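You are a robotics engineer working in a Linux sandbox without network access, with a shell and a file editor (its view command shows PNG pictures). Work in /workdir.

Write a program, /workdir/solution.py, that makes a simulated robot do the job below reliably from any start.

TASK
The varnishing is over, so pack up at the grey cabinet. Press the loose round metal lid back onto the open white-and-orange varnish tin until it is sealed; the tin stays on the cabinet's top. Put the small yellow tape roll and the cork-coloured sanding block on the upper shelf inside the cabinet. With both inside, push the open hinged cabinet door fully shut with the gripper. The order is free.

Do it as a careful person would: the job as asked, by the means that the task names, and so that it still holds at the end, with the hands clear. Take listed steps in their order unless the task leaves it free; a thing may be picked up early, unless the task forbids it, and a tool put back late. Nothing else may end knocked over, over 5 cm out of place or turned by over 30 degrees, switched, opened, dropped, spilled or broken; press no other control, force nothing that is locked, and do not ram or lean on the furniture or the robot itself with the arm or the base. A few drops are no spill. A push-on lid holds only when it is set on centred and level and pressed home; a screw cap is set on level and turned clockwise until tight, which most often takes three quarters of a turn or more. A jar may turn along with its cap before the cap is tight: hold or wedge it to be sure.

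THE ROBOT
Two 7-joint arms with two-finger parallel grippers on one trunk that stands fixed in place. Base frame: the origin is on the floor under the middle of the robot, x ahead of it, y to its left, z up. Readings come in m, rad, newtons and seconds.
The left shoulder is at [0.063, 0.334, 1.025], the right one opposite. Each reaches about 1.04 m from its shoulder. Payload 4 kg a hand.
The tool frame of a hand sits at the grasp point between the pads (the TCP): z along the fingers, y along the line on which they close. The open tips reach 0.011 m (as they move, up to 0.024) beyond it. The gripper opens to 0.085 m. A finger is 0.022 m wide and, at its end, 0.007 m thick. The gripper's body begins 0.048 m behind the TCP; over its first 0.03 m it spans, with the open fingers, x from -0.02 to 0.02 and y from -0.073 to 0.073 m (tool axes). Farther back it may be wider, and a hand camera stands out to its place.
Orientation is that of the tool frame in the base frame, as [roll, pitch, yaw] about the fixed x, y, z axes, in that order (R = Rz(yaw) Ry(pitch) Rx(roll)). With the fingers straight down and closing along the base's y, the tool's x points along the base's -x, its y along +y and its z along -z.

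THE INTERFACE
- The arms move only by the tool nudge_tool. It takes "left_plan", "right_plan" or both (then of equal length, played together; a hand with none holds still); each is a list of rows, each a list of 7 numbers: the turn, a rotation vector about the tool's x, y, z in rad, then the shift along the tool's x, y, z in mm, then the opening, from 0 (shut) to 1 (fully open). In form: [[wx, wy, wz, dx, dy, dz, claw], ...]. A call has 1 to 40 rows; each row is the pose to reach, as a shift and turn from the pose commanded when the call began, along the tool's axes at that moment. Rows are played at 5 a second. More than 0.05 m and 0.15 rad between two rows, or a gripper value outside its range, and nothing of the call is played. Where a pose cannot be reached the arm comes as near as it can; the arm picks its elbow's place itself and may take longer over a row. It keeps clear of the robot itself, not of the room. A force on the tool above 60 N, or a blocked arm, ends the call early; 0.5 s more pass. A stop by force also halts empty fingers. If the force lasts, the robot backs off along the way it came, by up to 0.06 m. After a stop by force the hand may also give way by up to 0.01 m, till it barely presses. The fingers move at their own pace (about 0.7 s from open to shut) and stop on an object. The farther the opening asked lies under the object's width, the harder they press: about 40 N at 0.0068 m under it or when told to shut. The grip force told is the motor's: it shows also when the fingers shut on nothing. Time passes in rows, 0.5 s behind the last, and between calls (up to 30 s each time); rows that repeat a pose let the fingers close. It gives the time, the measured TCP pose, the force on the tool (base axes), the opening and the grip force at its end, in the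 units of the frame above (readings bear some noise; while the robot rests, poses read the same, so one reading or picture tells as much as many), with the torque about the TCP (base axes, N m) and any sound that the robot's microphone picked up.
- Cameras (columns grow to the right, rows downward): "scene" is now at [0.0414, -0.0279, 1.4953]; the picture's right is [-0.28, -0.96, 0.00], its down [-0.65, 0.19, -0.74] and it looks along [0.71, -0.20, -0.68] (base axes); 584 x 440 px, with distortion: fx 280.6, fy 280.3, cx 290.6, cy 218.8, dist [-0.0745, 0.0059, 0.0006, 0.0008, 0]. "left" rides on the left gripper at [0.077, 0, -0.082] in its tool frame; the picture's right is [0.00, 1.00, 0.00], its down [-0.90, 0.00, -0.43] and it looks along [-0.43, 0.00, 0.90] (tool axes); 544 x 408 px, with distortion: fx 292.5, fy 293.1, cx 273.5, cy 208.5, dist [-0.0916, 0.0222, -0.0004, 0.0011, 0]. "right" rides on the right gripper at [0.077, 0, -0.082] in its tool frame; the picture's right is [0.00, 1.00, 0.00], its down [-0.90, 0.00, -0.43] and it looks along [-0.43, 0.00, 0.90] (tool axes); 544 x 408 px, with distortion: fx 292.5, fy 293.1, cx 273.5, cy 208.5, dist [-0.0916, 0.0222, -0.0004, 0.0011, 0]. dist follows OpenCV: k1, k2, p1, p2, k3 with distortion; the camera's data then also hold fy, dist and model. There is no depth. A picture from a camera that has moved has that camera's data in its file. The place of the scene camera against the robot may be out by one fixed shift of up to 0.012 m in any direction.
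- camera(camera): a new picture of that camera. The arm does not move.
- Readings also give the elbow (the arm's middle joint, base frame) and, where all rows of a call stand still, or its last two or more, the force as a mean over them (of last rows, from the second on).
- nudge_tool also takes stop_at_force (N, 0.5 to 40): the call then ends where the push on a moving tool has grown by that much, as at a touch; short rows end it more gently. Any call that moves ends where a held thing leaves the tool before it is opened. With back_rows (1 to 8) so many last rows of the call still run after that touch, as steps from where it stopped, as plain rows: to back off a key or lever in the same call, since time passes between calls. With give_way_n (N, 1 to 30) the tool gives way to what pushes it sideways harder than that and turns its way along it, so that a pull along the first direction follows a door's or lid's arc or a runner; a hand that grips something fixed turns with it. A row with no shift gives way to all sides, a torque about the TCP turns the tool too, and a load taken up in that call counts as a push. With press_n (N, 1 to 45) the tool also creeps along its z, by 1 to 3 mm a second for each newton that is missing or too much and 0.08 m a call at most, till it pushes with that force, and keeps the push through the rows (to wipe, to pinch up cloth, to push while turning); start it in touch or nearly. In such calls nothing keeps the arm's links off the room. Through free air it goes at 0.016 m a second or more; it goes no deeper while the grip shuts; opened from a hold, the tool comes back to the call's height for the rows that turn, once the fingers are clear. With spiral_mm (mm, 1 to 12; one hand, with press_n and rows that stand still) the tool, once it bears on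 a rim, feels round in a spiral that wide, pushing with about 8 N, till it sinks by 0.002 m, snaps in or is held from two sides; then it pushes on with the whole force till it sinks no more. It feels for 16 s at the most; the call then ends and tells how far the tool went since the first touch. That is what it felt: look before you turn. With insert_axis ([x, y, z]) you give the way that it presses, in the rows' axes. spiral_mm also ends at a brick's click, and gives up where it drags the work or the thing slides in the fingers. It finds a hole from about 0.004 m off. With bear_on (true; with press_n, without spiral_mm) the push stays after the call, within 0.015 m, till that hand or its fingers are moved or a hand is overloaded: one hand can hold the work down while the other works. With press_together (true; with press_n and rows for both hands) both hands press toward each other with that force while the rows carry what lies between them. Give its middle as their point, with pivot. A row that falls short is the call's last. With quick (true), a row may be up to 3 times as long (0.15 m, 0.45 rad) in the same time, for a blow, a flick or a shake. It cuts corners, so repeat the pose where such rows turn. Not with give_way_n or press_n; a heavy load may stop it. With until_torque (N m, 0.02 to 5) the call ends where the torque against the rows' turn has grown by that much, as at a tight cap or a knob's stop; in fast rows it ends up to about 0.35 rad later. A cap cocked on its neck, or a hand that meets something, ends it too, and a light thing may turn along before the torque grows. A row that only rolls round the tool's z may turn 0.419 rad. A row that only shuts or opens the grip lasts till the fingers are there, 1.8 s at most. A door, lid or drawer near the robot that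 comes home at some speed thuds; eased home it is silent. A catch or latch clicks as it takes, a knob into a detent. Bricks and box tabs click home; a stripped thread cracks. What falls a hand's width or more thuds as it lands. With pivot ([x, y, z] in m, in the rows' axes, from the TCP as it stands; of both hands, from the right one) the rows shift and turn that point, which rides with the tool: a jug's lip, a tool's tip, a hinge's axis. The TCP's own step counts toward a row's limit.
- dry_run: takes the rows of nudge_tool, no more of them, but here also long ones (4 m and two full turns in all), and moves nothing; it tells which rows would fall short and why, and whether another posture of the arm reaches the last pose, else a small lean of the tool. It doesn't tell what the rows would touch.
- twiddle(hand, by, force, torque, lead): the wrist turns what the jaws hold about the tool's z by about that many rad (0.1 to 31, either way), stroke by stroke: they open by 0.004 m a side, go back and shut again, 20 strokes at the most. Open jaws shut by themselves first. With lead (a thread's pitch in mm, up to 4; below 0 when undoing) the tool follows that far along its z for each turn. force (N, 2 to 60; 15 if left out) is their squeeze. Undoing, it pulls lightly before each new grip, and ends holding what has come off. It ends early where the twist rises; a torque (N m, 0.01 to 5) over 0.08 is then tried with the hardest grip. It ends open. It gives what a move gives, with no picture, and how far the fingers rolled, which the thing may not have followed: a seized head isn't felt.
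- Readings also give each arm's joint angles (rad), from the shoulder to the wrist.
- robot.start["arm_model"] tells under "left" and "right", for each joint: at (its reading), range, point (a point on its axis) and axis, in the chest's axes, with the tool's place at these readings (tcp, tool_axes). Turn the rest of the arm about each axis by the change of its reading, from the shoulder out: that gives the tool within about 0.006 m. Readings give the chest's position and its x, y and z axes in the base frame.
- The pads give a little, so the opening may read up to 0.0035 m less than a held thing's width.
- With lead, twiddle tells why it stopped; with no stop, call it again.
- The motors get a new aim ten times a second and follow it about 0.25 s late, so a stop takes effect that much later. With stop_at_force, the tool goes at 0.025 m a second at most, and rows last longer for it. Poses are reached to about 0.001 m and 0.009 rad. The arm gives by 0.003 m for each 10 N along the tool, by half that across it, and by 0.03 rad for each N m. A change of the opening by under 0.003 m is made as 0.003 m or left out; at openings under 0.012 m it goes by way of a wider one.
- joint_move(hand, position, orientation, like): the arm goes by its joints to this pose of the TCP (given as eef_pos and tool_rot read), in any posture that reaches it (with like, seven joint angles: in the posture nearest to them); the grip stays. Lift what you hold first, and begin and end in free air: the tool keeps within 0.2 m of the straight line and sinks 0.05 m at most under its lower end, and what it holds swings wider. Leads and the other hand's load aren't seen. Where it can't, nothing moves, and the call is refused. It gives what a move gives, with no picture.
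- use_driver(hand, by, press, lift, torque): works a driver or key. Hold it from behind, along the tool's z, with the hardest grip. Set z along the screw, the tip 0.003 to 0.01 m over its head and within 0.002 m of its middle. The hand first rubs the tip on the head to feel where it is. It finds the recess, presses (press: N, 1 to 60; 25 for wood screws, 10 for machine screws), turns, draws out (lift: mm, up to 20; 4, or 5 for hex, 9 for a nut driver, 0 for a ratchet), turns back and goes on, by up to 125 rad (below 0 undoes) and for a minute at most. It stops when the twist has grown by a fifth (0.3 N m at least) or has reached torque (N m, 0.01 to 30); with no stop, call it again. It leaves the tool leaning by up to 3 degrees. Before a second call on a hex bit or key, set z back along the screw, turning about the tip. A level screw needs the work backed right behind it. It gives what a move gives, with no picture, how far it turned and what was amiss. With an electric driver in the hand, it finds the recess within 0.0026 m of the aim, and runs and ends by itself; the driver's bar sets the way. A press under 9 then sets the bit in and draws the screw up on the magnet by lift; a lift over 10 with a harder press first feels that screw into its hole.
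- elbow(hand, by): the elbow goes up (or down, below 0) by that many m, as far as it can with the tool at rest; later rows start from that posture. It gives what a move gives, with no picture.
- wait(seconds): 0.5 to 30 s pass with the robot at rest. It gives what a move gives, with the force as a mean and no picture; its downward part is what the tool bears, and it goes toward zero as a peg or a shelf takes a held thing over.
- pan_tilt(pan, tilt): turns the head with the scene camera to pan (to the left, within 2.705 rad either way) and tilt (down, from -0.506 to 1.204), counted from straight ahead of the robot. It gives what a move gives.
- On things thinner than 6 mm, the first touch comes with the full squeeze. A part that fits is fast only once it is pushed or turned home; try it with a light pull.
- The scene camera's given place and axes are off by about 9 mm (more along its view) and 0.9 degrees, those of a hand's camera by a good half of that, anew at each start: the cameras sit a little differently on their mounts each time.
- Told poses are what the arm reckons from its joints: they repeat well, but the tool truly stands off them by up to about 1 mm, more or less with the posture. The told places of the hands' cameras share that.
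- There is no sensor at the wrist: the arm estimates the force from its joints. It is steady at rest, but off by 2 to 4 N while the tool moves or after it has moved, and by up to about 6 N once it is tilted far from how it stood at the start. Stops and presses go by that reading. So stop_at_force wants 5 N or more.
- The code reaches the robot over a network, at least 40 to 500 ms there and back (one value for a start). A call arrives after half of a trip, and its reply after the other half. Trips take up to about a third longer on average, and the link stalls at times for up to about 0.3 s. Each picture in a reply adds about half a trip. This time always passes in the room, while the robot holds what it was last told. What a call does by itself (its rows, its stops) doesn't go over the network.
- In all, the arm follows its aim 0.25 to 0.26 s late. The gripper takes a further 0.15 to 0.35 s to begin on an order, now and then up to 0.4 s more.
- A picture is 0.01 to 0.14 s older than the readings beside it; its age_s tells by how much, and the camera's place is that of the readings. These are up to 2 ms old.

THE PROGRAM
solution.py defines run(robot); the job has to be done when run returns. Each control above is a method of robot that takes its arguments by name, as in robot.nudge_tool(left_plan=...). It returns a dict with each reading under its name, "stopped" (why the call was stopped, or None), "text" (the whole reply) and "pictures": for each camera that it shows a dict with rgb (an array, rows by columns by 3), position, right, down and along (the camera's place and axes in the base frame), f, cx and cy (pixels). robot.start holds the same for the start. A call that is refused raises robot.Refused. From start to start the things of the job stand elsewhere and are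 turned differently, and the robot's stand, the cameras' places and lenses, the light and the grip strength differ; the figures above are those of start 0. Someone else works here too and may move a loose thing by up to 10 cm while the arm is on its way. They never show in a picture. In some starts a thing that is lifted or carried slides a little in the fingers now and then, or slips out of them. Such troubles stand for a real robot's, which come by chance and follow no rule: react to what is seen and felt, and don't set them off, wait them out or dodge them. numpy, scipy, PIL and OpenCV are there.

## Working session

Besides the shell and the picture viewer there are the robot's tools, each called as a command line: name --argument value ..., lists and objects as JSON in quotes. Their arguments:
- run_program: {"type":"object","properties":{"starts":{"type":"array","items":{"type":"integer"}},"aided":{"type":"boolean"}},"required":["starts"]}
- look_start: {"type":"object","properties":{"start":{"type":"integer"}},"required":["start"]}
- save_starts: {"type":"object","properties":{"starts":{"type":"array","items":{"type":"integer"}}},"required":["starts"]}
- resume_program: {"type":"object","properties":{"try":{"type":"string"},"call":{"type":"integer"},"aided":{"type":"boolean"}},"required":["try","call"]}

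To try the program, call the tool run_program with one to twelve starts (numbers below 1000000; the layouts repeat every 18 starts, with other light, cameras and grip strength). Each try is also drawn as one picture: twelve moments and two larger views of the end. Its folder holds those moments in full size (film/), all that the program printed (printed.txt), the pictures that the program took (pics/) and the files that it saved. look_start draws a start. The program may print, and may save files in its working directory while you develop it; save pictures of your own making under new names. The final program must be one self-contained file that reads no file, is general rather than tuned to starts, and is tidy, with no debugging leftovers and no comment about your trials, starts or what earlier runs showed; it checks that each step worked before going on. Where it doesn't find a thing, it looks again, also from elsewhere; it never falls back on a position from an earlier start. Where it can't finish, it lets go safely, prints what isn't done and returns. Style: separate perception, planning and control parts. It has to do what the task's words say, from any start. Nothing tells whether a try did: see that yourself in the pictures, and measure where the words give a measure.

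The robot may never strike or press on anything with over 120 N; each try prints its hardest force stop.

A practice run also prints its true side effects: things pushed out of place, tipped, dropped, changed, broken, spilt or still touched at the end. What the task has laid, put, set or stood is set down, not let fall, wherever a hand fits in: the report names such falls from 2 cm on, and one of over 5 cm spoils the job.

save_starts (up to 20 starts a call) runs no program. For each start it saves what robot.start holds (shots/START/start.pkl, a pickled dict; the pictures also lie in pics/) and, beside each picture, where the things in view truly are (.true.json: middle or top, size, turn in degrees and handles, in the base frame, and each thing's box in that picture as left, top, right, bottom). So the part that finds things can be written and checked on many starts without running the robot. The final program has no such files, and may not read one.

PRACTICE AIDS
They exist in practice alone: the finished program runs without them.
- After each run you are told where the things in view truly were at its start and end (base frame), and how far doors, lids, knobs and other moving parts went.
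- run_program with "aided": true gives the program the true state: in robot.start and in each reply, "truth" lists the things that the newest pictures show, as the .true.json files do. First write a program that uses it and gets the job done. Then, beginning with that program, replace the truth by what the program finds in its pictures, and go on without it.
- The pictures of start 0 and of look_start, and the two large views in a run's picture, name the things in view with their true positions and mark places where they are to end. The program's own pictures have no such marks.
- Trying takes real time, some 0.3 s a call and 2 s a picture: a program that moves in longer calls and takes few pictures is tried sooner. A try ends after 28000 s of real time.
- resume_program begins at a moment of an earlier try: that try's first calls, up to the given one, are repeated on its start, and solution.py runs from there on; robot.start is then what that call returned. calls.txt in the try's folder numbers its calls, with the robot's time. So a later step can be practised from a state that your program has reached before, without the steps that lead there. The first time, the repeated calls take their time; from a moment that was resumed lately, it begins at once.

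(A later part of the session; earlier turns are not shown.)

```bash
cd /workdir/dev && cat e_job.py
```

```text
# ======================================================================================
# The job
# ======================================================================================

class Worker:
    """Moves about the cabinet with one hand at a time, and keeps the scene up to date by looking."""

    def __init__(self, robot):
        self.body, self.scene = Body(robot), None
        self.hand = None            # the hand at work; the other one is parked
        self.load = ()              # balls that fill what it holds
        self.camera_errors = {}
        self.feel_past_clutter = False

    # ---- getting about ----

    def solids(self, without=()):
        scene, cabinet = self.scene, self.scene.cabinet
        solids = furniture(cabinet) + door_solids(cabinet, cabinet.door) + [scene.clutter]
        solids += [thing_solid(name, thing) for name, thing in {**scene.on_top, **scene.on_shelf}.items()]
        if "tin" not in scene.on_top:
            solids.append(Solid("tin", cabinet.place([DEPTH / 2, 0, TOP_Z]), np.array([DEPTH / 2, HALF_WIDTH, TIN_HEIGHT]), cabinet.yaw))
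        return [solid for solid in solids if solid.name not in without]

    def planner(self, hand, opening=None, without=(), more=(), other_posture=None, **details):
        """A planner for the hand. Where the fingers feel their way, they may be let brush the clutter."""
        body = self.body
        if self.feel_past_clutter and "top" in details.get("touch", ()):
            without = (*without, "clutter")
        return Planner(body.arms[hand], body.posture(hand), body.balls(OTHER[hand], other_posture),
                       self.solids(without) + list(more), body.opening(hand) if opening is None else opening, **details)

    def reach(self, options, hand=None, **details):
        """Bring the hand to the first pose of the best option that it can carry out; return that plan."""
        hand = hand or self.hand
        plans, failure = self.planner(hand, load=self.load, **details).plans(options), NoWay("no way to reach it")
        for plan in plans[:2] + plans[2::4][:4]:
            route = self.planner(hand, load=self.load).route(plan.first)
            DBG('plan', len(options), len(plans), round(plan.cost, 2), plan.note, plan.first, 'route', route and len(route))
            if route is not None:
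                try:
                    self.body.travel(hand, route)
                    return plan
                except NoWay as refusal:
                    failure = refusal
        raise failure

    def park(self, hand):
        self.reach(parking_options(hand), hand)

    def parked_posture(self, hand):
        """The posture that the hand has, or would have, while the other one works."""
        plans = self.planner(hand).plans(parking_options(hand)) if hand == self.hand else []
        return plans[0].first if plans else self.body.posture(hand)

    def could(self, hand, options, **details):
        """Could the hand carry out one of the options, with the other one parked?"""
        return bool(self.planner(hand, other_posture=self.parked_posture(OTHER[hand]), **details).plans(options))

    def work_with(self, hand):
        if hand != self.hand:
            self.park(OTHER[hand])
            self.hand = hand
        self.calibrate()

    def reach_with_either(self, options, **details):
        """As reach, but the other hand takes over where the working one finds no way."""
        try:
            return self.reach(options, **details)
        except NoWay:
            if not self.could(OTHER[self.hand], options, **details):
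                raise
        self.work_with(OTHER[self.hand])
        return self.reach(options, **details)

    def outward(self, point, hand=None):
        return heading_of(point - self.body.arms[hand or self.hand].shoulder)

    # ---- looking ----

    def view(self, camera, picture=None):
        doubt = 0.035 if camera == "scene" else 0.0 if camera in self.camera_errors else 0.012
        picture = picture or self.body.picture(camera)
        return View(picture, self.camera_errors.get(camera, np.zeros(6)), self.body.all_balls(), doubt)

    def blinds(self, point):
        """The solids that may hide the point from a camera."""
        return [solid for solid in self.solids() if solid.name in ("tin", "top", "left half", "door")
                and solid.distance(point) > 0.02]

    def face(self, point, distance, turn=0.0, pitch=0.9):
        """Hold the hand's camera so that it shows the point, and take a picture."""
        self.reach(look_options(point, distance, self.outward(point) + turn, pitch, self.blinds(point)))
        return self.view(self.hand)

    def study(self, view, target=None):
        seen = self.scene.take_in(view, target)
        self.scene.carve(view)
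        DBG('study', target, seen and (seen.place, round(seen.score, 2), round(seen.doubt, 4)), REPORT(self))
        return seen

    def find(self, name, turn=0.0, pitch=0.9):
        """Look closely at a thing on the top, and search for it if it is not where it was."""
        for attempt, more in enumerate((0.0, 0.6, -0.6, 0.0)):
            if name not in self.scene.on_top:
                self.search(name)
            thing = self.scene.on_top[name]
            view = self.face(thing.place + UP * thing.shape.heights[-1], 0.14 + 0.04 * attempt, turn + more, pitch - 0.1 * attempt)
            if self.study(view, name):
                return self.scene.on_top[name]
            if attempt:
                del self.scene.on_top[name]
        raise Trouble(f"the {name} was not found")

    def search(self, name):
        """Look over the whole top, from the head and then from several places of the hand."""
        self.scene.take_in(self.view("scene"), name)
        for u, v, turn in ((0.2, 0.0, 0.0), (0.2, 0.22, 0.0), (0.2, -0.22, 0.0), (0.3, -0.1, 0.7), (0.3, 0.1, -0.7)):
            if name in self.scene.on_top:
                return
            with suppress(NoWay):
                self.study(self.face(self.scene.cabinet.place([u, v, TOP_Z]), 0.26, turn), name)
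        if name not in self.scene.on_top:
            raise Trouble(f"the {name} was not found on the top")

    def locate_cabinet(self):
        """Find the cabinet in the first pictures, turning the head if need be, and note what stands on it."""
        views = {camera: self.view(camera, picture) for camera, picture in self.body.readings["pictures"].items()}
        for pan in (0.0, -0.5, 0.5, None):
            cabinet, clearness = find_cabinet([views["scene"]])
            DBG('cabinet', cabinet.origin, np.degrees([cabinet.yaw, cabinet.door]), clearness)
            if clearness > 0.18:
                break
            if pan is None:
                raise Trouble("the cabinet was not found")
            self.body.turn_head(pan, 0.8)
            views["scene"] = self.view("scene")
        closer, clearness = refine_cabinet([views[hand] for hand in HANDS], cabinet)
        self.scene = Scene(closer if clearness > 0.15 else cabinet)
        for camera in ("scene", *HANDS):
            self.scene.take_in(views[camera])
        DBG('start', REPORT(self))

    def calibrate(self):
        """Learn how the working hand's camera sits, by viewing one thing from several poses; then measure the cabinet."""
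        for name, pitch in (("lid", 0.8), ("lid", 0.6), ("tape", 0.9), ("block", 0.9), ("lid", 1.1)):
            if self.hand in self.camera_errors:
                return
            if name in self.scene.wanted:
                with suppress(NoWay):
                    self.calibrate_on(name, pitch)
        if self.hand not in self.camera_errors:
            raise Trouble("the hand's camera could not be calibrated")

    def calibrate_on(self, name, pitch):
        if name not in self.scene.on_top:
            self.find(name)
        top = UP * self.scene.on_top[name].shape.heights[-1]
        point = self.scene.on_top[name].place + top
        plan = self.reach(calibration_options(point, self.outward(point), pitch, self.blinds(point)))
        views, shots = [], []
        for pose in plan.poses:
            if views:
                self.body.go(self.hand, pose)
            views.append(self.view(self.hand))
            seen = self.scene.spot(views[-1], name)
            if seen is not None:
                shots.append((views[-1].picture, views[-1].project(seen.place + top)[0], seen.place))
                self.scene.on_top[name] = seen
        if len(shots) < 4:
            return
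        error, point, misfit = mounting_error(shots, point[2])
        DBG('calibration', len(shots), error, point, misfit)
        if misfit > 2.5:
            return
        self.camera_errors[self.hand] = error
        views = [view.corrected(error) for view in views]
        if len(self.camera_errors) == 1:
            self.measure_cabinet([views[0], views[-1]])
        for view in views:
            self.study(view)

    def measure_cabinet(self, views):
        cabinet = self.scene.cabinet
        views = views + [self.face(cabinet.place([-0.05, -0.22, DOOR_TOP]), 0.26, pitch=0.8)]
        cabinet, clearness = refine_cabinet(views, cabinet)
        DBG('cabinet', cabinet.origin, np.degrees([cabinet.yaw, cabinet.door]), clearness)
        if clearness < 0.15:
            del self.camera_errors[self.hand]
            raise Trouble("the cabinet did not show clearly")
        self.scene.cabinet, self.scene.clutter = cabinet, Clutter(cabinet)
        self.study(views[-1])

    # ---- holding ----

    def set_down(self, down, away, opening):
        """Lower the held thing till it rests, let go and draw back."""
        if self.body.feel(self.hand, shifted(down, -UP * 0.002), 6) > 0.008:
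            self.body.feel(self.hand, shifted(down, -UP * 0.002), 10)
        self.body.grip(self.hand, opening)
        self.load = ()
        self.body.move(self.hand, away, speed=0.06)
        self.body.grip(self.hand, FULL_OPENING)

    @contextmanager
    def holding(self, name, load, least_opening, way_back):
        """While a thing is in the hand it is not on the top.

        If it slips out, it is to be sought below the hand. If it cannot be brought where it belongs,
        it is put back by way_back: the poses over its place, down there and away, and the opening that lets it go.
        """
        scene, thing = self.scene, self.scene.on_top.pop(name)
        scene.wanted.discard(name)
        self.load, self.body.least_opening[self.hand] = load, least_opening
        try:
            try:
                yield
            except Trouble as trouble:
                if len(self.load) and not isinstance(trouble, Slipped):
                    over, down, away, opening = way_back
                    self.reach([Option(0.0, [over, down])], without=("clutter",), touch=("top",))
                    self.set_down(down, away, opening)
                    scene.expect(name, thing)
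                raise
        except Slipped:
            self.load = ()
            scene.expect(name, thing._replace(place=self.body.pose(self.hand).p))
            self.body.grip(self.hand, FULL_OPENING)
            raise


class Sealing:
    """Brings the lid to the front edge, pinches it, sets it on the tin, centres it and presses it home."""

    def __init__(self, worker):
        self.worker, self.body = worker, worker.body
        self.done = False
        self.came_along = None      # the heading along which the lid was set on the tin, while it lies there
        self.sounds_before = 0      # how many sounds had been heard by then
        self.centrings = 0

    def run(self):
        worker = self.worker
        if self.came_along is None:
            worker.find("tin")
            self.bring_to_edge()
            self.carry()
        self.centre_and_press()
        self.done = True

    def bring_to_edge(self):
        """A lid is too thin to be pinched off the top, so it is slid part of the way over the edge."""
        worker, scene = self.worker, self.worker.scene
        for _ in range(5):
            lid = worker.find("lid")
            if scene.cabinet.local(lid.place)[0] < LID_AT_EDGE + 0.004:
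                return
            obstacles = [thing_solid(name, thing) for name, thing in scene.on_top.items() if name != "lid"]
            options = lid_push_options(scene.cabinet, lid, obstacles)
            plan = worker.reach_with_either(options, opening=PUSH_OPENING, without=("lid",), touch=("top",))
            view = worker.view(worker.hand)
            seen = scene.spot(view, "lid")
            DBG('before push', seen and (seen.place - lid.place, seen.score), centre_of_rings(view, lid.place + UP * LID_HEIGHT))
            if flat_distance(seen.place, lid.place) < 0.005 if seen else scene.shows_lid_at(view, lid.place):
                self.push(*plan.poses)
                scene.on_top["lid"] = lid._replace(place=plan.note)
        raise Trouble("the lid did not come to the edge")

    def push(self, hover, start, end, away):
        body, hand = self.body, self.worker.hand
        body.grip(hand, PUSH_OPENING)
        body.go(hand, shifted(start, UP * 0.03))
        height = body.feel(hand, shifted(start, -UP * 0.008), 5, speed=0.012) - 0.007
        DBG('touch', height)
        if height < 0.002:
            body.move(hand, start, end, speed=0.025, stop_at_force=15)
            body.move(hand, shifted(body.aim[hand], 0.005 * unit(start.p - end.p)))
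        body.rise(hand, HOVER)
        body.grip(hand, FULL_OPENING)

    def pinch(self):
        """Take the lid by its overhanging edge; return the hand's roll and the poses that lift it."""
        worker, body, scene = self.worker, self.body, self.worker.scene
        lid, tin = scene.on_top["lid"], scene.on_top["tin"]
        pinching = dict(opening=PINCH_OPENING, without=("lid",), touch=("top",))
        setting = dict(opening=RELEASE_OPENING, without=("lid",), touch=("tin",), load=LID_LOAD)
        for hand in (worker.hand, OTHER[worker.hand]):
            rolls = [roll for roll in (np.pi / 2, -np.pi / 2) if worker.could(hand, set_on_options(scene.cabinet, tin, roll), **setting)]
            options = pinch_options(scene.cabinet, lid, rolls)
            if worker.could(hand, options, **pinching):
                break
        else:
            raise NoWay("neither hand can bring the lid to the tin")
        worker.work_with(hand)
        plan = worker.reach(options, **pinching)
        seen = scene.spot(worker.view(hand), "lid")
        DBG('before pinch', seen and (seen.place - lid.place, seen.score))
        if seen is not None and flat_distance(seen.place, lid.place) > 0.005 + seen.doubt:
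            scene.on_top["lid"] = seen
            raise Trouble("the lid was moved")
        _, before, pinch, *lift = plan.poses
        body.grip(hand, PINCH_OPENING)
        body.go(hand, before)
        if body.feel(hand, pinch, 8) > 0.004 or not 0.0015 < body.grip(hand, 0.0) < 0.007:
            body.grip(hand, PINCH_OPENING)
            body.move(hand, before)
            raise Trouble("the fingers missed the lid")
        return plan.note[1], before, pinch, lift

    def carry(self):
        roll, before, pinch, lift = self.pinch()
        worker, body, hand = self.worker, self.body, self.worker.hand
        with worker.holding("lid", LID_LOAD, 0.0015, (lift[1], pinch, before, PINCH_OPENING)):
            body.go(hand, lift[0], speed=0.05)
            body.go(hand, lift[1])
            plan = self.come_over_tin(roll)
            _, over, down, away = plan.poses
            body.go(hand, over)
            self.came_along, self.sounds_before = plan.note, len(body.sounds)
            worker.scene.wanted.discard("tin")
            worker.set_down(down, away, RELEASE_OPENING)

    def come_over_tin(self, roll):
        """Bring the lid over the tin, and make sure that the tin still stands there; return the plan for setting it on."""
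        worker, scene, confirmed = self.worker, self.worker.scene, False
        for _ in range(4):
            tin = scene.on_top["tin"]
            plan = worker.reach(set_on_options(scene.cabinet, tin, roll), opening=RELEASE_OPENING, touch=("tin",))
            seen = scene.spot(worker.view(worker.hand), "tin")
            DBG('before set-on', seen and (seen.place - tin.place, seen.score, seen.doubt))
            if confirmed if seen is None else flat_distance(seen.place, tin.place) < 0.006 + seen.doubt + 0.006 * confirmed:
                return plan
            confirmed = flat_distance(worker.find("tin").place, tin.place) < 0.005
        raise Trouble("the tin did not stay in place")

    def look_at_lid(self):
        """Where the lid lies on the tin. If it is not there, it is to be sought on the top again."""
        worker, scene = self.worker, self.worker.scene
        for attempt, turn in enumerate((0.0, 0.6, -0.6)):
            seen = scene.spot_lid_on_tin(worker.face(at_height(scene.on_top["tin"].place, RIM_Z), 0.11 + 0.05 * attempt, turn, 0.8))
            if seen is not None:
                DBG('lid on tin', seen.place, seen.place - scene.on_top["tin"].place, seen.score)
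                return at_height(seen.place, TOP_Z)
        self.came_along = None
        scene.wanted |= {"tin", "lid"}
        raise Trouble("the lid is not on the tin")

    def centre_and_press(self):
        """Each centring may shove the tin a little, so it is done a few times at most."""
        scene = self.worker.scene
        lid = self.look_at_lid()
        while self.centrings < 5:
            tin, offset = scene.on_top["tin"], scene.on_top["tin"].place - lid
            heading = heading_of(offset) if np.linalg.norm(offset) > 0.008 else self.came_along + 0.5 * np.sin(1.6 * self.centrings)
            self.centre(tin, heading, 0.003 if self.centrings else 0.001)
            self.centrings += 1
            lid = self.look_at_lid()
            if flat_distance(lid, tin.place) < 0.007:
                scene.on_top["tin"] = tin._replace(place=lid)
                if self.press(lid):
                    return
        raise Trouble("the lid did not snap home")

    def centre(self, tin, heading, further):
        _, start, end = self.worker.reach_with_either(centring_options(tin, heading, further), opening=CENTRING_OPENING, touch=("tin",)).poses
        body, hand = self.body, self.worker.hand
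        body.grip(hand, CENTRING_OPENING)
        body.go(hand, start)
        body.feel(hand, end, 10)
        body.move(hand, start, speed=0.06)
        body.grip(hand, FULL_OPENING)

    def press(self, place):
        """Press the lid's middle ever harder; tell whether it snapped home."""
        _, over, on_lid = self.worker.reach_with_either(press_options(place, self.worker.outward(place)), opening=0.0, touch=("tin",)).poses
        body, hand = self.body, self.worker.hand
        body.grip(hand, 0.0)
        body.go(hand, over)
        if abs(body.feel(hand, shifted(on_lid, -UP * 0.008), 5, speed=0.012) - 0.008) < 0.005:
            for force in (26, 35, 43):
                body.press(hand, -UP, force)
                if body.heard("snap", self.sounds_before):
                    break
        body.rise(hand, HOVER + 0.02)
        body.grip(hand, FULL_OPENING)
        return body.heard("snap", self.sounds_before)


class Shelving:
    """Puts one thing on the upper shelf; first sets it down elsewhere on the top if no hand can take it there at once."""

    def __init__(self, worker, name):
        self.worker, self.body, self.name = worker, worker.body, name
        self.shelf_pitches, self.missed = {}, []
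        self.let_go_at = None       # where it left the hand inside the cabinet, till it has been seen there

    @property
    def done(self):
        return self.name in self.worker.scene.on_shelf

    def run(self):
        for _ in range(3):
            if self.let_go_at is None:
                self.fetch()
            if self.let_go_at is not None:
                return self.check_shelf()
        raise Trouble("it could not be laid so that a hand can shelve it")

    def fetch(self):
        worker, body = self.worker, self.body
        hand, pitches, direct = self.choose_grasp()
        DBG('grasp', self.name, hand, np.degrees(pitches), direct)
        worker.work_with(hand)
        shape, pitch, hover, grasp = self.pick(pitches)
        try:
            with worker.holding(self.name, load_balls(shape, pitch), grasp_width(shape) - 0.012, (hover, grasp, hover, FULL_OPENING)):
                body.rise(hand, HOVER + 0.02)
                (self.put_on_shelf if direct else self.put_on_top)(shape, pitch)
        except Slipped:
            place = body.pose(hand).p
            if place[2] < TOP_Z and worker.scene.cabinet.local(place)[0] > -0.05:
                self.let_go_at = at_height(place, SHELF_Z)
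            raise

    def pitches_for_shelf(self, hand, shape):
        """The pitches at which the hand can set the thing on the shelf."""
        if hand not in self.shelf_pitches:
            self.shelf_pitches[hand] = [pitch for pitch in GRASP_PITCHES[:4] if self.worker.could(
                hand, shelf_options(self.worker.scene.cabinet, shape, pitch),
                opening=FULL_OPENING, touch=("shelf",), load=load_balls(shape, pitch))]
        return self.shelf_pitches[hand]

    def choose_grasp(self):
        """Look at the thing from both sides; return a hand, its pitches, and whether it can go straight to the shelf."""
        worker = self.worker
        for turn, pitch, direct in ((0.4, 0.9, True), (0.9, 1.1, True), (None, None, False)):
            if turn:
                worker.find(self.name, turn, pitch)
                worker.find(self.name, -turn, pitch)
            thing = worker.scene.on_top[self.name]
            for hand in (worker.hand, OTHER[worker.hand]):
                pitches = self.pitches_for_shelf(hand, thing.shape) if direct else GRASP_PITCHES
                options = grasp_options(thing, pitches, worker.outward(thing.place, hand), self.missed)
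                if worker.could(hand, options, opening=FULL_OPENING, without=(self.name,), touch=("top",)):
                    return hand, pitches, direct
        raise NoWay("neither hand can take it")

    def pick(self, pitches):
        """Close the hand on the thing; return its shape, the hand's pitch, and the poses over it and on it."""
        worker, body, hand = self.worker, self.body, self.worker.hand
        thing = worker.scene.on_top[self.name]
        options = grasp_options(thing, pitches, worker.outward(thing.place), self.missed)
        heading, pitch = worker.reach(options, without=(self.name,), touch=("top",)).note
        seen = worker.study(worker.view(hand), self.name)
        turn = np.pi if seen is None else min(wrap(grasp_headings(seen) - heading), key=abs)
        if abs(turn) > 0.15 or flat_distance(seen.place, thing.place) > 0.008 + seen.doubt + thing.doubt:
            self.missed += [(heading, pitch)] * (seen is None)
            raise Trouble("it no longer lay where it was seen")
        hover, grasp = grasp_chain(seen, heading + turn, pitch)
        body.go(hand, hover)
        width = grasp_width(seen.shape)
        if body.feel(hand, grasp, 8, speed=0.025) > 0.005 or not width - 0.008 < body.grip(hand, 0.0) < width + 0.005:
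            self.missed.append((heading, pitch))
            body.grip(hand, FULL_OPENING)
            body.move(hand, hover)
            raise Trouble("the fingers missed it")
        return seen.shape, pitch, hover, grasp

    def put_on_shelf(self, shape, pitch):
        worker, body, hand = self.worker, self.body, self.worker.hand
        plan = worker.reach(shelf_options(worker.scene.cabinet, shape, pitch), opening=FULL_OPENING, touch=("shelf",))
        outside, over, down = plan.poses
        body.go(hand, over)
        worker.set_down(down, over, FULL_OPENING)
        self.let_go_at = plan.note
        body.move(hand, outside)

    def put_on_top(self, shape, pitch):
        worker, scene = self.worker, self.worker.scene
        taker = next((hand for hand in HANDS if self.shelf_pitches.get(hand)), worker.hand)
        options = staging_options(scene.cabinet, shape, pitch, self.body.arms[taker].shoulder)
        plan = worker.reach(options, opening=FULL_OPENING, touch=("top",))
        over, down = plan.poses
        worker.set_down(down, over, FULL_OPENING)
        scene.expect(self.name, Sighting(*plan.note, shape))

    def check_shelf(self):
        """See the thing lie on the shelf, looking from elsewhere if need be."""
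        worker, scene, place = self.worker, self.worker.scene, self.let_go_at
        for turn in (None, 0.0, 0.5, -0.5):
            with suppress(NoWay):
                seen = scene.spot_on_shelf(worker.view(worker.hand) if turn is None else worker.face(place, 0.25, turn, 0.6), self.name)
                DBG('shelf', self.name, seen and (scene.cabinet.local(seen.place), seen.place - place, seen.score))
                if seen is not None:
                    scene.on_shelf[self.name] = seen
                    return
        raise Trouble("it is not to be seen on the shelf")


class Shutting:
    """Swings the door round from above, then pushes it home from the front."""

    def __init__(self, worker):
        self.worker, self.body = worker, worker.body
        self.done = False

    def run(self):
        worker, body, cabinet = self.worker, self.body, self.worker.scene.cabinet
        hand = worker.hand
        body.grip(hand, 0.0)
        swept = [solid for angle in np.linspace(DOOR_AJAR, cabinet.door, 14) for solid in door_solids(cabinet, angle)]
        hover, start, *arc, away = worker.reach(door_swing_options(cabinet), more=swept, touch=("door",)).poses
        if body.feel(hand, start, 8, speed=0.025) > 0.005:
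            body.move(hand, hover)
            raise Trouble("the fingers did not get behind the door")
        for pose in arc:
            body.move(hand, pose, speed=0.05)
        body.rise(hand, 0.07)
        cabinet.door = DOOR_AJAR
        SNAP(worker, 'door1', worker.view(hand), worker.view('scene'), worker.face(cabinet.place([-0.05, -0.15, DOOR_TOP]), 0.2, pitch=0.8))
        start, *arc, shut = worker.reach(door_home_options(cabinet), without=("door", "handle"), more=door_solids(cabinet, 0.0), touch=("door",)).poses
        body.move(hand, *arc, speed=0.05)
        for d in (0.03, 0.02, 0.01, 0.005, 0.002, 0.0, -0.002, -0.005, -0.008):
            body.move(hand, shifted(shut, -cabinet.inward * d), speed=0.02)
            DBG('door at', d, [t['now'] for t in body.readings.get('truth', []) if 'door' in t['name']])
            if d in (0.02, 0.005): SNAP(worker, 'door%d' % (d * 1000), worker.view(hand))
        body.move(hand, shifted(shut, -cabinet.inward * 0.1))
        cabinet.door = 0.0
        body.grip(hand, FULL_OPENING)
        SNAP(worker, 'door2', worker.view(hand), worker.view('scene'), worker.face(cabinet.place([0, -0.05, DOOR_TOP]), 0.12, pitch=0.9))
        self.done = True


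def run(robot):
    worker = Worker(robot)
    worker.locate_cabinet()
    shelving = [Shelving(worker, "tape"), Shelving(worker, "block")]
    shutting = Shutting(worker)
    tasks = [*shelving, shutting, Sealing(worker)]
    for hand, worker.feel_past_clutter in (("right", False), ("left", False), ("right", True)):
        for task in tasks:
            for _ in range(4):
                if task.done or task is shutting and not all(each.done for each in shelving):
                    break
                try:
                    DBG('=====', type(task).__name__, getattr(task, 'name', ''))
                    worker.work_with(hand if _ == 0 else worker.hand)
                    task.run()
                except Trouble as trouble:
                    DBG('TROUBLE', traceback.format_exc())
                    DUMP(worker)
                    print(type(task).__name__, trouble)
                    if isinstance(trouble, NoWay):
                        break
    DUMP(worker, 'end')
    print([task.done for task in tasks], worker.body.readings['clock'])
```

```bash
cd /workdir/dev && cat c_plan.py c_opts.py
```

```text
# ======================================================================================
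# Planning
# ======================================================================================

Option = namedtuple("Option", "cost poses note", defaults=(None,))
Plan = namedtuple("Plan", "cost poses note first last")

ARM_MARGIN = 0.015          # the least room for the links; the hand may come closer
ROUTE_MARGIN = 0.020        # the least room for any part on the way between two jobs


class Solid(namedtuple("Solid", "name centre half yaw corner", defaults=(0.0, 0.0))):
    """An upright box with rounded upright edges."""

    def distance(self, points):
        offsets = (points - self.centre) @ about_z(self.yaw)
        side, end = outline_distance(offsets[..., :2], self.half[:2], self.corner), np.abs(offsets[..., 2]) - self.half[2]
        return np.hypot(np.maximum(side, 0), np.maximum(end, 0)) + np.minimum(np.maximum(side, end), 0)


def slab(name, low, high):
    low, high = np.array(low, float), np.array(high, float)
    return Solid(name, (low + high) / 2, (high - low) / 2)


def drum(name, middle, radius, low, high):
    return Solid(name, at_height(middle, (low + high) / 2), np.array([radius, radius, (high - low) / 2]), 0.0, radius)


TRUNK = [slab("trunk", (-0.10, -0.45, 0.66), (0.165, 0.45, 0.745)),
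         slab("trunk", (-0.12, -0.12, 0.0), (0.12, 0.12, 0.70)),
         drum("trunk", (-0.04, 0.0), 0.045, 0.70, 1.50),
         drum("trunk", (-0.03, 0.0), 0.115, 1.41, 1.66)]


def furniture(cabinet):
    """The cabinet without its right door, the walls of its corner, the wall shelf and the bench beside it."""
    inner = -HINGE_V
    parts = [slab("top", (0, -HALF_WIDTH, TOP_Z - TOP_THICKNESS), (DEPTH, HALF_WIDTH, TOP_Z)),
             slab("left half", (0, 0, 0), (DEPTH, HALF_WIDTH, TOP_Z - TOP_THICKNESS)),
             slab("left half", (DOOR_THICKNESS, -0.02, 0), (DEPTH, 0, SHELF_Z + 0.06)),
             slab("left handle", (-0.04, 0.02, 0.48), (0, 0.06, 0.64)),
             slab("side", (0, -HALF_WIDTH, 0), (DEPTH, -inner, TOP_Z - TOP_THICKNESS)),
             slab("shelf", (SHELF_FRONT, -inner, 0), (DEPTH, 0, SHELF_Z)),
             slab("wall", (DEPTH + 0.005, -1.5, 0), (2.0, 2.5, 3)),
             slab("wall", (-2.5, -2.0, 0), (2.0, SIDE_WALL_V, 3)),
             slab("wall shelf", (0.20, -0.6, 1.53), (0.5, 0.6, 1.9)),
             slab("wall shelf", (0.30, -0.6, 1.39), (0.5, 0.6, 1.6)),
             slab("bench", (-1.5, 0.86, 0), (0.3, 2.0, 1.0)),
             slab("bench", (-1.5, 0.98, 0), (0.3, 2.0, 1.25))]
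    return [Solid(s.name, cabinet.place(s.centre), s.half, cabinet.yaw) for s in parts]


def door_solids(cabinet, angle):
    """The right door and its handle, at that angle."""
    yaw = cabinet.yaw + angle
    return [Solid("door", cabinet.on_door(DOOR_WIDTH / 2, -DOOR_THICKNESS / 2, DOOR_TOP / 2, angle),
                  np.array([DOOR_THICKNESS, DOOR_WIDTH, DOOR_TOP]) / 2, yaw),
            Solid("handle", cabinet.on_door(DOOR_WIDTH - 0.04, 0.02, 0.56, angle), np.array([0.02, 0.02, 0.08]), yaw)]


def thing_solid(name, thing):
    """The room that a thing takes, with what is in doubt about its place."""
    shape, doubt = BODIES.get(name, thing.shape), min(thing.doubt, 0.03)
    height = shape.heights[-1]
    return Solid(name, thing.place + UP * height / 2, np.r_[shape.half + doubt, height / 2], thing.yaw, shape.corner + doubt)


def hand_balls(opening):
    """Balls (x, y, z, radius in the tool frame) that fill the hand; the first FINGER_BALLS are the fingers."""
    y, tip = opening / 2, tip_reach(opening)
    finger = [(-0.007, y + 0.0035, tip - 0.004, 0.0045), (0.007, y + 0.0035, tip - 0.004, 0.0045),
              (0, y + 0.005, tip - 0.020, 0.012), (0, y + 0.012, tip - 0.046, 0.019)]
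    knuckle = [(0, 0.025 + y / 2, -0.055, 0.021), (0, 0.052, -0.075, 0.019), (0.058, 0.028, -0.150, 0.026)]
    middle = [(0, 0, -0.098, 0.042), (0, 0, -0.135, 0.046), (0.080, 0, -0.090, 0.026), (0.058, 0, -0.150, 0.026),
              (0, 0, -0.175, 0.048), (0, 0, -0.215, 0.048)]
    both = lambda balls: [(x, side * y, z, r) for x, y, z, r in balls for side in (-1, 1)]
    return np.array(both(finger) + both(knuckle) + middle)


FINGER_BALLS = 8
# Balls along the links: from joint, to joint, share of the way, radius.
LINK_BALLS = [(1, 3, t, 0.058) for t in (0.0, 0.15, 0.3, 0.45, 0.6, 0.75, 0.88)] + [(3, 5, 0.0, 0.064)] + \
             [(3, 5, t, 0.052) for t in (0.2, 0.4, 0.6, 0.8)] + [(5, 6, 0.0, 0.056), (5, 6, 0.3, 0.052)]
UPPER_ARM_BALLS, WRIST_BALLS = 6, 3


class Arm:
    """One arm's kinematics, for many postures at once."""

    def __init__(self, model, chest):
        self.at = np.array(model["at"])
        self.low, self.high = np.array(model["range"]).T
        self.point = np.array(model["point"]) + chest
        self.axis = np.array([unit(axis) for axis in model["axis"]])
        self.tcp = np.array(model["tcp"]) + chest
        self.tool = Rotation.from_matrix(np.array(model["tool_axes"]).T).as_matrix()
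        self.shoulder = self.point[1]

    def forward(self, q):
        """The joints' points and axes, the TCP and the tool's axes for each posture."""
        q = np.atleast_2d(q)
        turn, shift = np.tile(np.eye(3), (len(q), 1, 1)), np.zeros((len(q), 3))
        points, axes = np.empty((2, len(q), 7, 3))
        for j in range(7):
            points[:, j], axes[:, j] = turn @ self.point[j] + shift, turn @ self.axis[j]
            turn = turn @ Rotation.from_rotvec(np.outer(q[:, j] - self.at[j], self.axis[j])).as_matrix()
            shift = points[:, j] - turn @ self.point[j]
        return points, axes, turn @ self.tcp + shift, turn @ self.tool

    def pose(self, q):
        _, _, tcp, tool = self.forward(q)
        return Pose(tcp[0], tool[0])

    def converge(self, q, p, R, rounds):
        """Lead each posture to its pose by the least joint motion; also tell which ones got there."""
        q = np.array(np.atleast_2d(q), float)
        for done in range(rounds + 1):
            points, axes, tcp, tool = self.forward(q)
            miss = np.hstack([p - tcp, 0.3 * Rotation.from_matrix(R @ tool.transpose(0, 2, 1)).as_rotvec()])
            if done == rounds:
                return q, np.linalg.norm(miss, axis=1) < 1e-3
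            back = np.concatenate([np.cross(axes, tcp[:, None] - points), 0.3 * axes], axis=2)
            step = (back @ np.linalg.solve(back.transpose(0, 2, 1) @ back + 1e-4 * np.eye(6), miss[..., None]))[..., 0]
            step *= np.minimum(1, 0.6 / (np.abs(step).max(axis=1, keepdims=True) + 1e-9))
            q = np.clip(q + step, self.low, self.high)

    def balls(self, q, in_hand):
        """Middles and radii of the balls that fill the links, then of those given in the tool frame."""
        points, _, tcp, tool = self.forward(q)
        links = np.stack([points[:, a] + (points[:, b] - points[:, a]) * t for a, b, t, _ in LINK_BALLS], axis=1)
        hand = tcp[:, None] + in_hand[:, :3] @ tool.transpose(0, 2, 1)
        return np.concatenate([links, hand], axis=1), np.r_[[ball[3] for ball in LINK_BALLS], in_hand[:, 3]]


class Planner:
    """Finds postures and routes for one arm among solids and beside the other arm.

    touch names the solids that the fingers and the load may meet; load holds balls in the tool frame.
    """

    def __init__(self, arm, posture, other_balls, solids, opening, touch=(), load=()):
        self.arm, self.posture, self.other = arm, np.array(posture), other_balls
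        self.solids, self.touch = solids, touch
        self.in_hand = np.vstack([np.reshape(load, (-1, 4)), hand_balls(opening)])
        self.touching = len(load) + FINGER_BALLS
        self.random = np.random.default_rng(0)

    def hand_room(self, middles):
        """The least distance from the hand's balls to the solids."""
        room = np.full(middles.shape[:-2], np.inf)
        for solid in self.solids:
            first = self.touching if solid.name in self.touch else 0
            gap = solid.distance(middles[..., first:, :]) - self.in_hand[first:, 3]
            room = np.minimum(room, gap.min(axis=-1))
        return room

    def room(self, q):
        """For each posture: the room for the hand, and the room for the links and toward the robot itself."""
        middles, radii = self.arm.balls(q, self.in_hand)
        count = len(LINK_BALLS)
        gaps = [solid.distance(middles[:, 1:count]) - radii[1:count] for solid in self.solids]
        column = drum("column", self.arm.shoulder, 0.06, 0.70, self.arm.shoulder[2])
        far = count - WRIST_BALLS
        gaps += [solid.distance(middles) - radii for solid in TRUNK]
        gaps.append(column.distance(middles[:, far:]) - radii[far:])
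        gaps.append(ball_gaps(middles[:, far:], radii[far:], middles[:, :UPPER_ARM_BALLS], radii[:UPPER_ARM_BALLS]))
        gaps.append(ball_gaps(middles, radii, *self.other) - 0.01)
        return self.hand_room(middles[:, count:]), np.min([gap.min(axis=1) for gap in gaps], axis=0)

    def plans(self, options, margin=0.004, near=None, seeds=24, most=40):
        """Plans for the options, best first. An option is a chain of poses that the tool follows in straight lines."""
        if not options:
            return []
        near = self.posture if near is None else near
        legs = range(len(options[0].poses) - 1)
        counts = [max(steps_needed(o.poses[k], o.poses[k + 1], 0.02, 0.1) for o in options) for k in legs]
        chains = [[o.poses[0]] + [pose for k in legs for pose in between(o.poses[k], o.poses[k + 1], counts[k])]
                  for o in options]
        p = np.array([[pose.p for pose in chain] for chain in chains])
        R = np.array([[pose.R for pose in chain] for chain in chains])
        hand_room = self.hand_room(p[:, :, None] + self.in_hand[:, :3] @ R.transpose(0, 1, 3, 2)).min(axis=1)
        stretch = np.linalg.norm(p - 0.31 * R[..., 2] - self.arm.shoulder, axis=2)
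        cost = np.array([o.cost for o in options]) + 60 * np.maximum(0, margin + 0.012 - hand_room)
        usable = np.flatnonzero((hand_room >= margin) & (stretch.max(axis=1) < 0.732) & (stretch.min(axis=1) > 0.24))
        usable = usable[np.argsort(cost[usable])]
        for first in range(0, len(usable), most):
            which = np.repeat(usable[first:first + most], seeds)
            q = self.random.uniform(self.arm.low, self.arm.high, (len(which), 7))
            q[::seeds] = near
            q, reached = self.arm.converge(q, p[which, 0], R[which, 0], 25)
            found = self.follow(q[reached], which[reached], p, R)
            plans = [Plan(cost[k] + strain + 0.35 * np.abs(a - near).max() + 0.08 * np.abs(a - near).sum(),
                          options[k].poses, options[k].note, a, b) for k, a, b, strain in found]
            if plans:
                return sorted(plans, key=lambda plan: plan.cost)
        return []

    def follow(self, q, which, p, R):
        """Run the postures along their chains; return (chain, first posture, last posture, strain) for the good ones."""
        first, strain = q, np.zeros(len(q))
        for k in range(p.shape[1]):
            if not len(q):
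                return []
            moved, good = self.arm.converge(q, p[which, k], R[which, k], 3)
            leap = np.abs(moved - q).max(axis=1)
            to_limit = np.minimum(moved - self.arm.low, self.arm.high - moved).min(axis=1)
            link_room = self.room(moved)[1]
            good &= (leap < 0.3) & (to_limit > 0.05) & (link_room > ARM_MARGIN)
            strain = np.max([strain, 25 * (0.05 - link_room), 4 * (0.3 - to_limit), 5 * (leap - 0.12),
                             2 * (0.5 - moved[:, 3]), 1.5 * (0.3 - np.abs(moved[:, 5]))], axis=0)
            q, first, which, strain = moved[good], first[good], which[good], strain[good]
        return list(zip(which, first, q, strain))

    def route(self, goal):
        """Postures to go through, each in a straight line of the joints, up to the goal; None if none are found."""
        ends = np.array([self.posture, goal])
        ends_room = np.minimum(*self.room(ends))

        def clear(q):
            # Close to either end, the room need not be more than it is there.
            away = np.abs(q[:, None] - ends).max(axis=2)
            needed = np.minimum(ROUTE_MARGIN, (ends_room - 0.003 + 0.03 * away).min(axis=1))
            return np.minimum(*self.room(q)) >= needed

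        def edge_clear(a, b):
            return clear(np.linspace(a, b, int(np.abs(b - a).max() / 0.025) + 2)).all()

        def improved(path, shift, shake):
            nodes = np.vstack([ends, path[1:-1], self.detours(path, shift, shake)])
            order = lazy_shortest_path(np.hstack([nodes, 3 * self.arm.forward(nodes)[2]]), lambda a, b: edge_clear(nodes[a], nodes[b]))
            return None if order is None else nodes[order]

        if edge_clear(*ends):
            return [goal]
        for shift, shake in ((0.10, 0.1), (0.18, 0.3), (0.10, 0.6), (0.10, 1.0)):
            path = improved(ends, shift, shake)
            if path is not None:
                shorter = improved(path, 0.05, 0.15) if len(path) > 3 else None
                return list((path if shorter is None else shorter)[1:])
        return None

    def detours(self, path, shift, shake, count=500):
        """Free postures round a path, with the joints shaken and the tool shifted by about so much."""
        along = self.random.uniform(-0.1, len(path) - 0.9, count)
        q = np.column_stack([np.interp(along, np.arange(len(path)), joint) for joint in path.T])
        q += self.random.normal(size=q.shape) * shake * self.random.uniform(0.3, 1.2, (count, 1))
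        _, _, tcp, tool = self.arm.forward(q)
        q = self.arm.converge(q, tcp + self.random.normal(size=tcp.shape) * shift, tool, 2)[0]
        q = q[((q > self.arm.low + 0.1) & (q < self.arm.high - 0.1)).all(axis=1)]
        return q[np.minimum(*self.room(q)) > ROUTE_MARGIN + 0.01][:140]


def ball_gaps(middles, radii, other_middles, other_radii):
    """For each of the first balls, the gap to the nearest of the others."""
    squares = (middles ** 2).sum(-1)[..., None] + (other_middles ** 2).sum(-1)[..., None, :] \
        - 2 * middles @ np.swapaxes(other_middles, -1, -2)
    return (np.sqrt(np.maximum(squares, 0)) - other_radii).min(axis=-1) - radii


def lazy_shortest_path(nodes, edge_clear, checks=250):
    """The shortest path from node 0 to node 1, testing only edges that a shortest path would use."""
    weights = np.linalg.norm(nodes[:, None] - nodes, axis=2) ** 1.15 + 0.25
    passed = set()
    while checks > 0:
        lengths, before = dijkstra(weights, indices=0, return_predecessors=True)
        if not np.isfinite(lengths[1]):
            return None
        path = [1]
        while path[0]:
            path.insert(0, before[path[0]])
        for a, b in zip(path, path[1:]):
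            if (a, b) not in passed:
                checks -= 1
                if not edge_clear(a, b):
                    weights[a, b] = weights[b, a] = np.inf
                    break
                passed.add((a, b))
        else:
            return path
    return None



HAND_CAMERA = np.array([0.077, 0.0, -0.082])    # in the tool frame
HOVER = 0.065               # how high over a grasp the hand stops for a last look

LID_AT_EDGE = 0.027         # how far behind the front edge the lid's middle is brought, so that it overhangs
PINCH_DEPTH = 0.016         # how far the fingers reach over the lid
PUSH_OPENING, PINCH_OPENING, RELEASE_OPENING, CENTRING_OPENING = 0.04, 0.04, 0.03, 0.06
LID_LOAD = [(x, 0.0, tip_reach(0) - PINCH_DEPTH + LID_RADIUS + z, 0.004) for x, z, _ in circle(0.0, 0.049, np.arange(12) * np.pi / 6)]
GRASP_PITCHES = np.radians([30, 40, 50, 60, 70, 80, 90])
DOOR_AJAR = np.radians(35)  # how far the door is swung from above, before it is pushed home from the front


def degrees(first, last, step):
    return np.radians(np.arange(first, last + step / 2, step))


def tip_pose(point, axes, opening):
    """The pose in which the lowest edge of the finger tips is at the point."""
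    return Pose(point - axes @ [-FINGER_WIDTH / 2, 0.0, tip_reach(opening)], axes)


def pointing(point, heading, pitch, distance, roll=0.0):
    axes = hand_axes(heading, pitch, roll)
    return Pose(point - axes[:, 2] * distance, axes)


def in_sight(pose, point, solids):
    """Does the hand's camera, in that pose, have a clear line to the point?"""
    camera = pose.p + pose.R @ HAND_CAMERA
    line = np.linspace(camera, point + 0.05 * unit(camera - point), 20)
    return all(solid.distance(line).min() > 0.02 for solid in solids)


def parking_options(hand):
    side = 1 if hand == "left" else -1
    return [Option(8 * abs(x - 0.12) + 8 * abs(y - 0.52) + 5 * abs(z - 1.22), [Pose(np.array([x, side * y, z]), hand_axes(heading, np.pi / 2))])
            for x in (0.12, 0.22, 0.32) for y in (0.32, 0.42, 0.52) for z in (1.12, 1.22) for heading in degrees(-180, 120, 60)]


def look_options(point, distance, heading, pitch, blinds):
    """Poses that show the point; the nearer to that distance, heading and pitch the better."""
    options = [Option(2 * abs(turn) + 3 * abs(tilt - pitch) + 12 * more, [pointing(point, heading + turn, tilt, distance + more)])
               for turn in degrees(-75, 75, 15) for tilt in degrees(15, 85, 10) for more in (0.0, 0.07, 0.15)]
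    return [option for option in options if in_sight(option.poses[0], point, blinds)]


def calibration_options(point, heading, pitch, blinds):
    """Chains of poses that show the point from near and far, at both sides of the picture, and with the hand rolled."""
    def chain(heading, pitch, near, roll):
        aside = 0.65 * near * level(heading + np.pi / 2)
        return [pointing(point, heading, pitch, near + 0.12),
                pointing(point + aside, heading, pitch, near), pointing(point - aside, heading, pitch, near),
                pointing(point, heading, pitch, near, roll), pointing(point, heading, pitch, near + 0.12, roll)]

    options = [Option(2 * abs(turn) + 4 * abs(tilt - pitch) + 20 * (near - 0.13), chain(heading + turn, tilt, near, roll))
               for turn in degrees(-45, 45, 15) for tilt in degrees(35, 65, 10) for near in (0.13, 0.19) for roll in (-1.5, 1.5)]
    return [option for option in options if all(in_sight(pose, point, blinds) for pose in option.poses)]


def grasp_width(shape):
    return 2 * shape.half[1]


def grasp_pose(place, shape, heading, pitch):
    """The pose that holds a thing across its width, as it lies at that place with its length along the heading."""
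    axes, height = hand_axes(heading, pitch), shape.heights[-1]
    past_middle = min(0.4 * height, 0.014) * np.cos(pitch) - FINGER_WIDTH / 2 * np.sin(pitch)
    return tip_pose(place + level(heading) * past_middle + UP * max(0.003, height - 0.024), axes, grasp_width(shape))


def load_balls(shape, pitch):
    """Balls in the tool frame that fill a held thing."""
    radius, pose = min(0.015, shape.heights[-1] / 2), grasp_pose(np.zeros(3), shape, 0.0, pitch)
    if shape.corner == shape.half[0]:
        middles = circle(0.0, shape.corner - radius, degrees(0, 315, 45))
    else:
        middles = np.mgrid[-1:1:5j, -1:1:3j, 0:1].reshape(3, -1).T * np.r_[shape.half - radius + 0.003, 0]
    return np.column_stack([(middles + UP * radius - pose.p) @ pose.R, np.full(len(middles), radius)])


def grasp_headings(thing):
    round_thing = thing.shape.corner == thing.shape.half[0]
    return degrees(-180, 170, 10) if round_thing else thing.yaw + np.array([0.0, np.pi])


def grasp_chain(thing, heading, pitch):
    grasp = grasp_pose(thing.place, thing.shape, heading, pitch)
    return [shifted(grasp, UP * HOVER), grasp]


def grasp_options(thing, pitches, outward, missed):
    """Grasps from above the thing; missed holds the headings and pitches of those that have failed."""
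    return [Option(0.5 * abs(wrap(heading - outward)) + abs(pitch - 0.9)
                   + sum(2 * np.exp(-(wrap(heading - h) ** 2 + (pitch - p) ** 2) / 0.1) for h, p in missed),
                   grasp_chain(thing, heading, pitch), (heading, pitch))
            for heading in grasp_headings(thing) for pitch in pitches]


def shelf_options(cabinet, shape, pitch):
    """Chains that bring a held thing in over the shelf and down onto it. The sides are filled first."""
    options = []
    for u in (0.115, 0.15, 0.21):
        for v in (-0.075, -0.10, -0.14, -0.18, -0.22, -0.26):
            for turn in degrees(-45, 45, 15):
                place = cabinet.place([u, v, SHELF_Z])
                down = grasp_pose(place, shape, cabinet.yaw + turn, pitch)
                over = shifted(down, UP * 0.045)
                outside = shifted(over, UP * 0.02 - level(cabinet.yaw + turn) * (u + 0.08) / np.cos(turn))
                options.append(Option(0.5 * abs(turn) + 4 * abs(u - 0.14) - 6 * abs(v + 0.17), [outside, over, down], place))
    return options


def staging_options(cabinet, shape, pitch, toward):
    """Chains that set a held thing down on the front of the top, pointing away from a shoulder at toward."""
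    options = []
    for u in (0.085, 0.125, 0.165):
        for v in np.arange(-0.28, 0.29, 0.04):
            place = cabinet.place([u, v, TOP_Z])
            for turn in degrees(-180, 165, 15):
                askew = abs((turn + np.pi / 2) % np.pi - np.pi / 2)
                down = grasp_pose(place, shape, heading_of(place - toward) + turn, pitch)
                options.append(Option(3 * askew + 8 * abs(flat_distance(place, toward) - 0.6) + 3 * u,
                                      [shifted(down, UP * HOVER), down], (place, heading_of(place - toward) + turn)))
    return [option for option in options if option.cost < 5]


def lid_push_options(cabinet, lid, obstacles):
    """Chains in which the two finger tips come down behind the lid and draw it to the front edge."""
    behind, options = np.sqrt(LID_RADIUS ** 2 - (PUSH_OPENING / 2) ** 2), []
    for turn in degrees(-60, 60, 15):
        heading = cabinet.yaw + turn
        goal = lid.place - level(heading) * (cabinet.local(lid.place)[0] - LID_AT_EDGE) / np.cos(turn)
        swept = np.linspace(lid.place, goal, 12)[1:] + UP * 0.002
        if abs(cabinet.local(goal)[1]) > HALF_WIDTH - 0.08 or any(s.distance(swept).min() < LID_RADIUS - 0.003 for s in obstacles):
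            continue
        for pitch in degrees(40, 90, 10):
            start, end = (tip_pose(point + UP * 0.001, hand_axes(heading, pitch), PUSH_OPENING)
                          for point in (lid.place + level(heading) * (behind + 0.008), goal + level(heading) * behind))
            options.append(Option(2 * abs(turn) + 3 * abs(pitch - 1.22), [shifted(start, UP * HOVER), start, end, shifted(end, UP * HOVER)], goal))
    return options


def pinch_pose(middle, heading, roll):
    """The pose in which the level hand pinches the near edge of a lid whose underside has that middle."""
    point = middle + UP * 0.0025 - level(heading) * (LID_RADIUS - PINCH_DEPTH + tip_reach(0))
    return Pose(point, hand_axes(heading, 0.0, roll))


def set_on_chain(tin, heading, roll):
    """Over the tin, down, and away. The lid is set on short of the middle, so that the lower finger passes the rim."""
    down = pinch_pose(at_height(tin.place, RIM_Z + 0.0005) - level(heading) * (PINCH_DEPTH + 0.005), heading, roll)
    return [shifted(down, UP * 0.09 - level(heading) * 0.01), shifted(down, UP * 0.025), down, shifted(down, -level(heading) * 0.045)]


def set_on_options(cabinet, tin, roll):
    return [Option(0.3 * abs(turn), set_on_chain(tin, cabinet.yaw + turn, roll), cabinet.yaw + turn) for turn in degrees(-90, 75, 15)]


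def pinch_chain(lid, heading, roll):
    """Down in front of the lid, in over its edge, and up."""
    pinch = pinch_pose(lid.place, heading, roll)
    before = shifted(pinch, -level(heading) * 0.04)
    return [shifted(before, UP * 0.11), before, pinch, shifted(pinch, UP * 0.03), shifted(pinch, UP * 0.15)]


def pinch_options(cabinet, lid, rolls):
    return [Option(1.5 * abs(turn), pinch_chain(lid, cabinet.yaw + turn, roll), (cabinet.yaw + turn, roll))
            for turn in degrees(-30, 30, 10) for roll in rolls]


def centring_options(tin, heading, further):
    """Chains in which the two finger tips push the lid along the rim till they meet the tin."""
    contact, options = np.sqrt(TIN_RADIUS ** 2 - (CENTRING_OPENING / 2) ** 2) - 0.002 - further, []
    for turn in degrees(-30, 30, 7.5):
        axes = hand_axes(heading + turn, np.radians(15))
        end = Pose(at_height(tin.place, RIM_Z + 0.002) - level(heading + turn) * contact - axes[:, 2] * tip_reach(CENTRING_OPENING), axes)
        start = shifted(end, -level(heading + turn) * 0.06)
        options.append(Option(4 * abs(turn), [shifted(start, UP * 0.04), start, end]))
    return options


def press_chain(place, heading, pitch):
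    on_lid = tip_pose(at_height(place, RIM_Z + LID_HEIGHT), hand_axes(heading, pitch), 0.0)
    return [shifted(on_lid, UP * HOVER - level(heading) * 0.02), shifted(on_lid, UP * 0.012), on_lid]


def press_options(place, outward):
    return [Option(0.5 * abs(turn) + 1.5 * abs(pitch - 1.4), press_chain(place, outward + turn, pitch), (outward + turn, pitch))
            for turn in degrees(-60, 60, 20) for pitch in degrees(40, 90, 10)]


def against_door(cabinet, angle, along, z, axes):
    """The pose in which the shut fingers just touch the door's outer face, with their tips at height z."""
    pose, out = tip_pose(cabinet.on_door(along, 0.0, z, angle), axes, 0.0), -level(cabinet.yaw + angle)
    corners = np.array([[x, y, tip_reach(0) - back] for x in (-FINGER_WIDTH / 2, FINGER_WIDTH / 2)
                        for y in (-FINGER_THICKNESS, FINGER_THICKNESS) for back in np.arange(0.0, 0.04, 0.005)]) @ axes.T + pose.p
    depth = (cabinet.on_door(along, 0.0, z, angle) - corners[corners[:, 2] < DOOR_TOP + 0.002]) @ out
    return shifted(pose, out * depth.max())


def door_swing_options(cabinet):
    """Chains in which the shut fingers come down behind the door's top edge and swing it till it is ajar."""
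    angles, options = np.linspace(cabinet.door + 0.08, DOOR_AJAR, 9), []
    for along in (0.19, 0.24, 0.29):
        for turn in degrees(-90, 60, 15):
            for pitch in degrees(55, 85, 10):
                for share in (0.0, 0.5):
                    arc = [against_door(cabinet, angle, along, DOOR_TOP - 0.024, hand_axes(cabinet.yaw + turn + share * (angle - angles[0]), pitch))
                           for angle in angles]
                    options.append(Option(5 * (0.29 - along) + 0.5 * share + abs(pitch - 1.3),
                                          [shifted(arc[0], UP * 0.07), *arc, shifted(arc[-1], UP * 0.07)]))
    return options


def door_home_options(cabinet):
    """Chains in which the shut finger tips push the door's face from ajar to shut."""
    angles = np.linspace(cabinet.door + 0.2, 0.0, 6)
    return [Option(8 * (0.30 - along) + abs(turn) + abs(pitch - 0.35) + 3 * (0.82 - z),
                   [against_door(cabinet, angle, along, z, hand_axes(cabinet.yaw + turn, pitch)) for angle in angles])
            for along in (0.30, 0.26) for z in (0.82, 0.74) for turn in degrees(-45, 45, 15) for pitch in degrees(5, 50, 15)]
```

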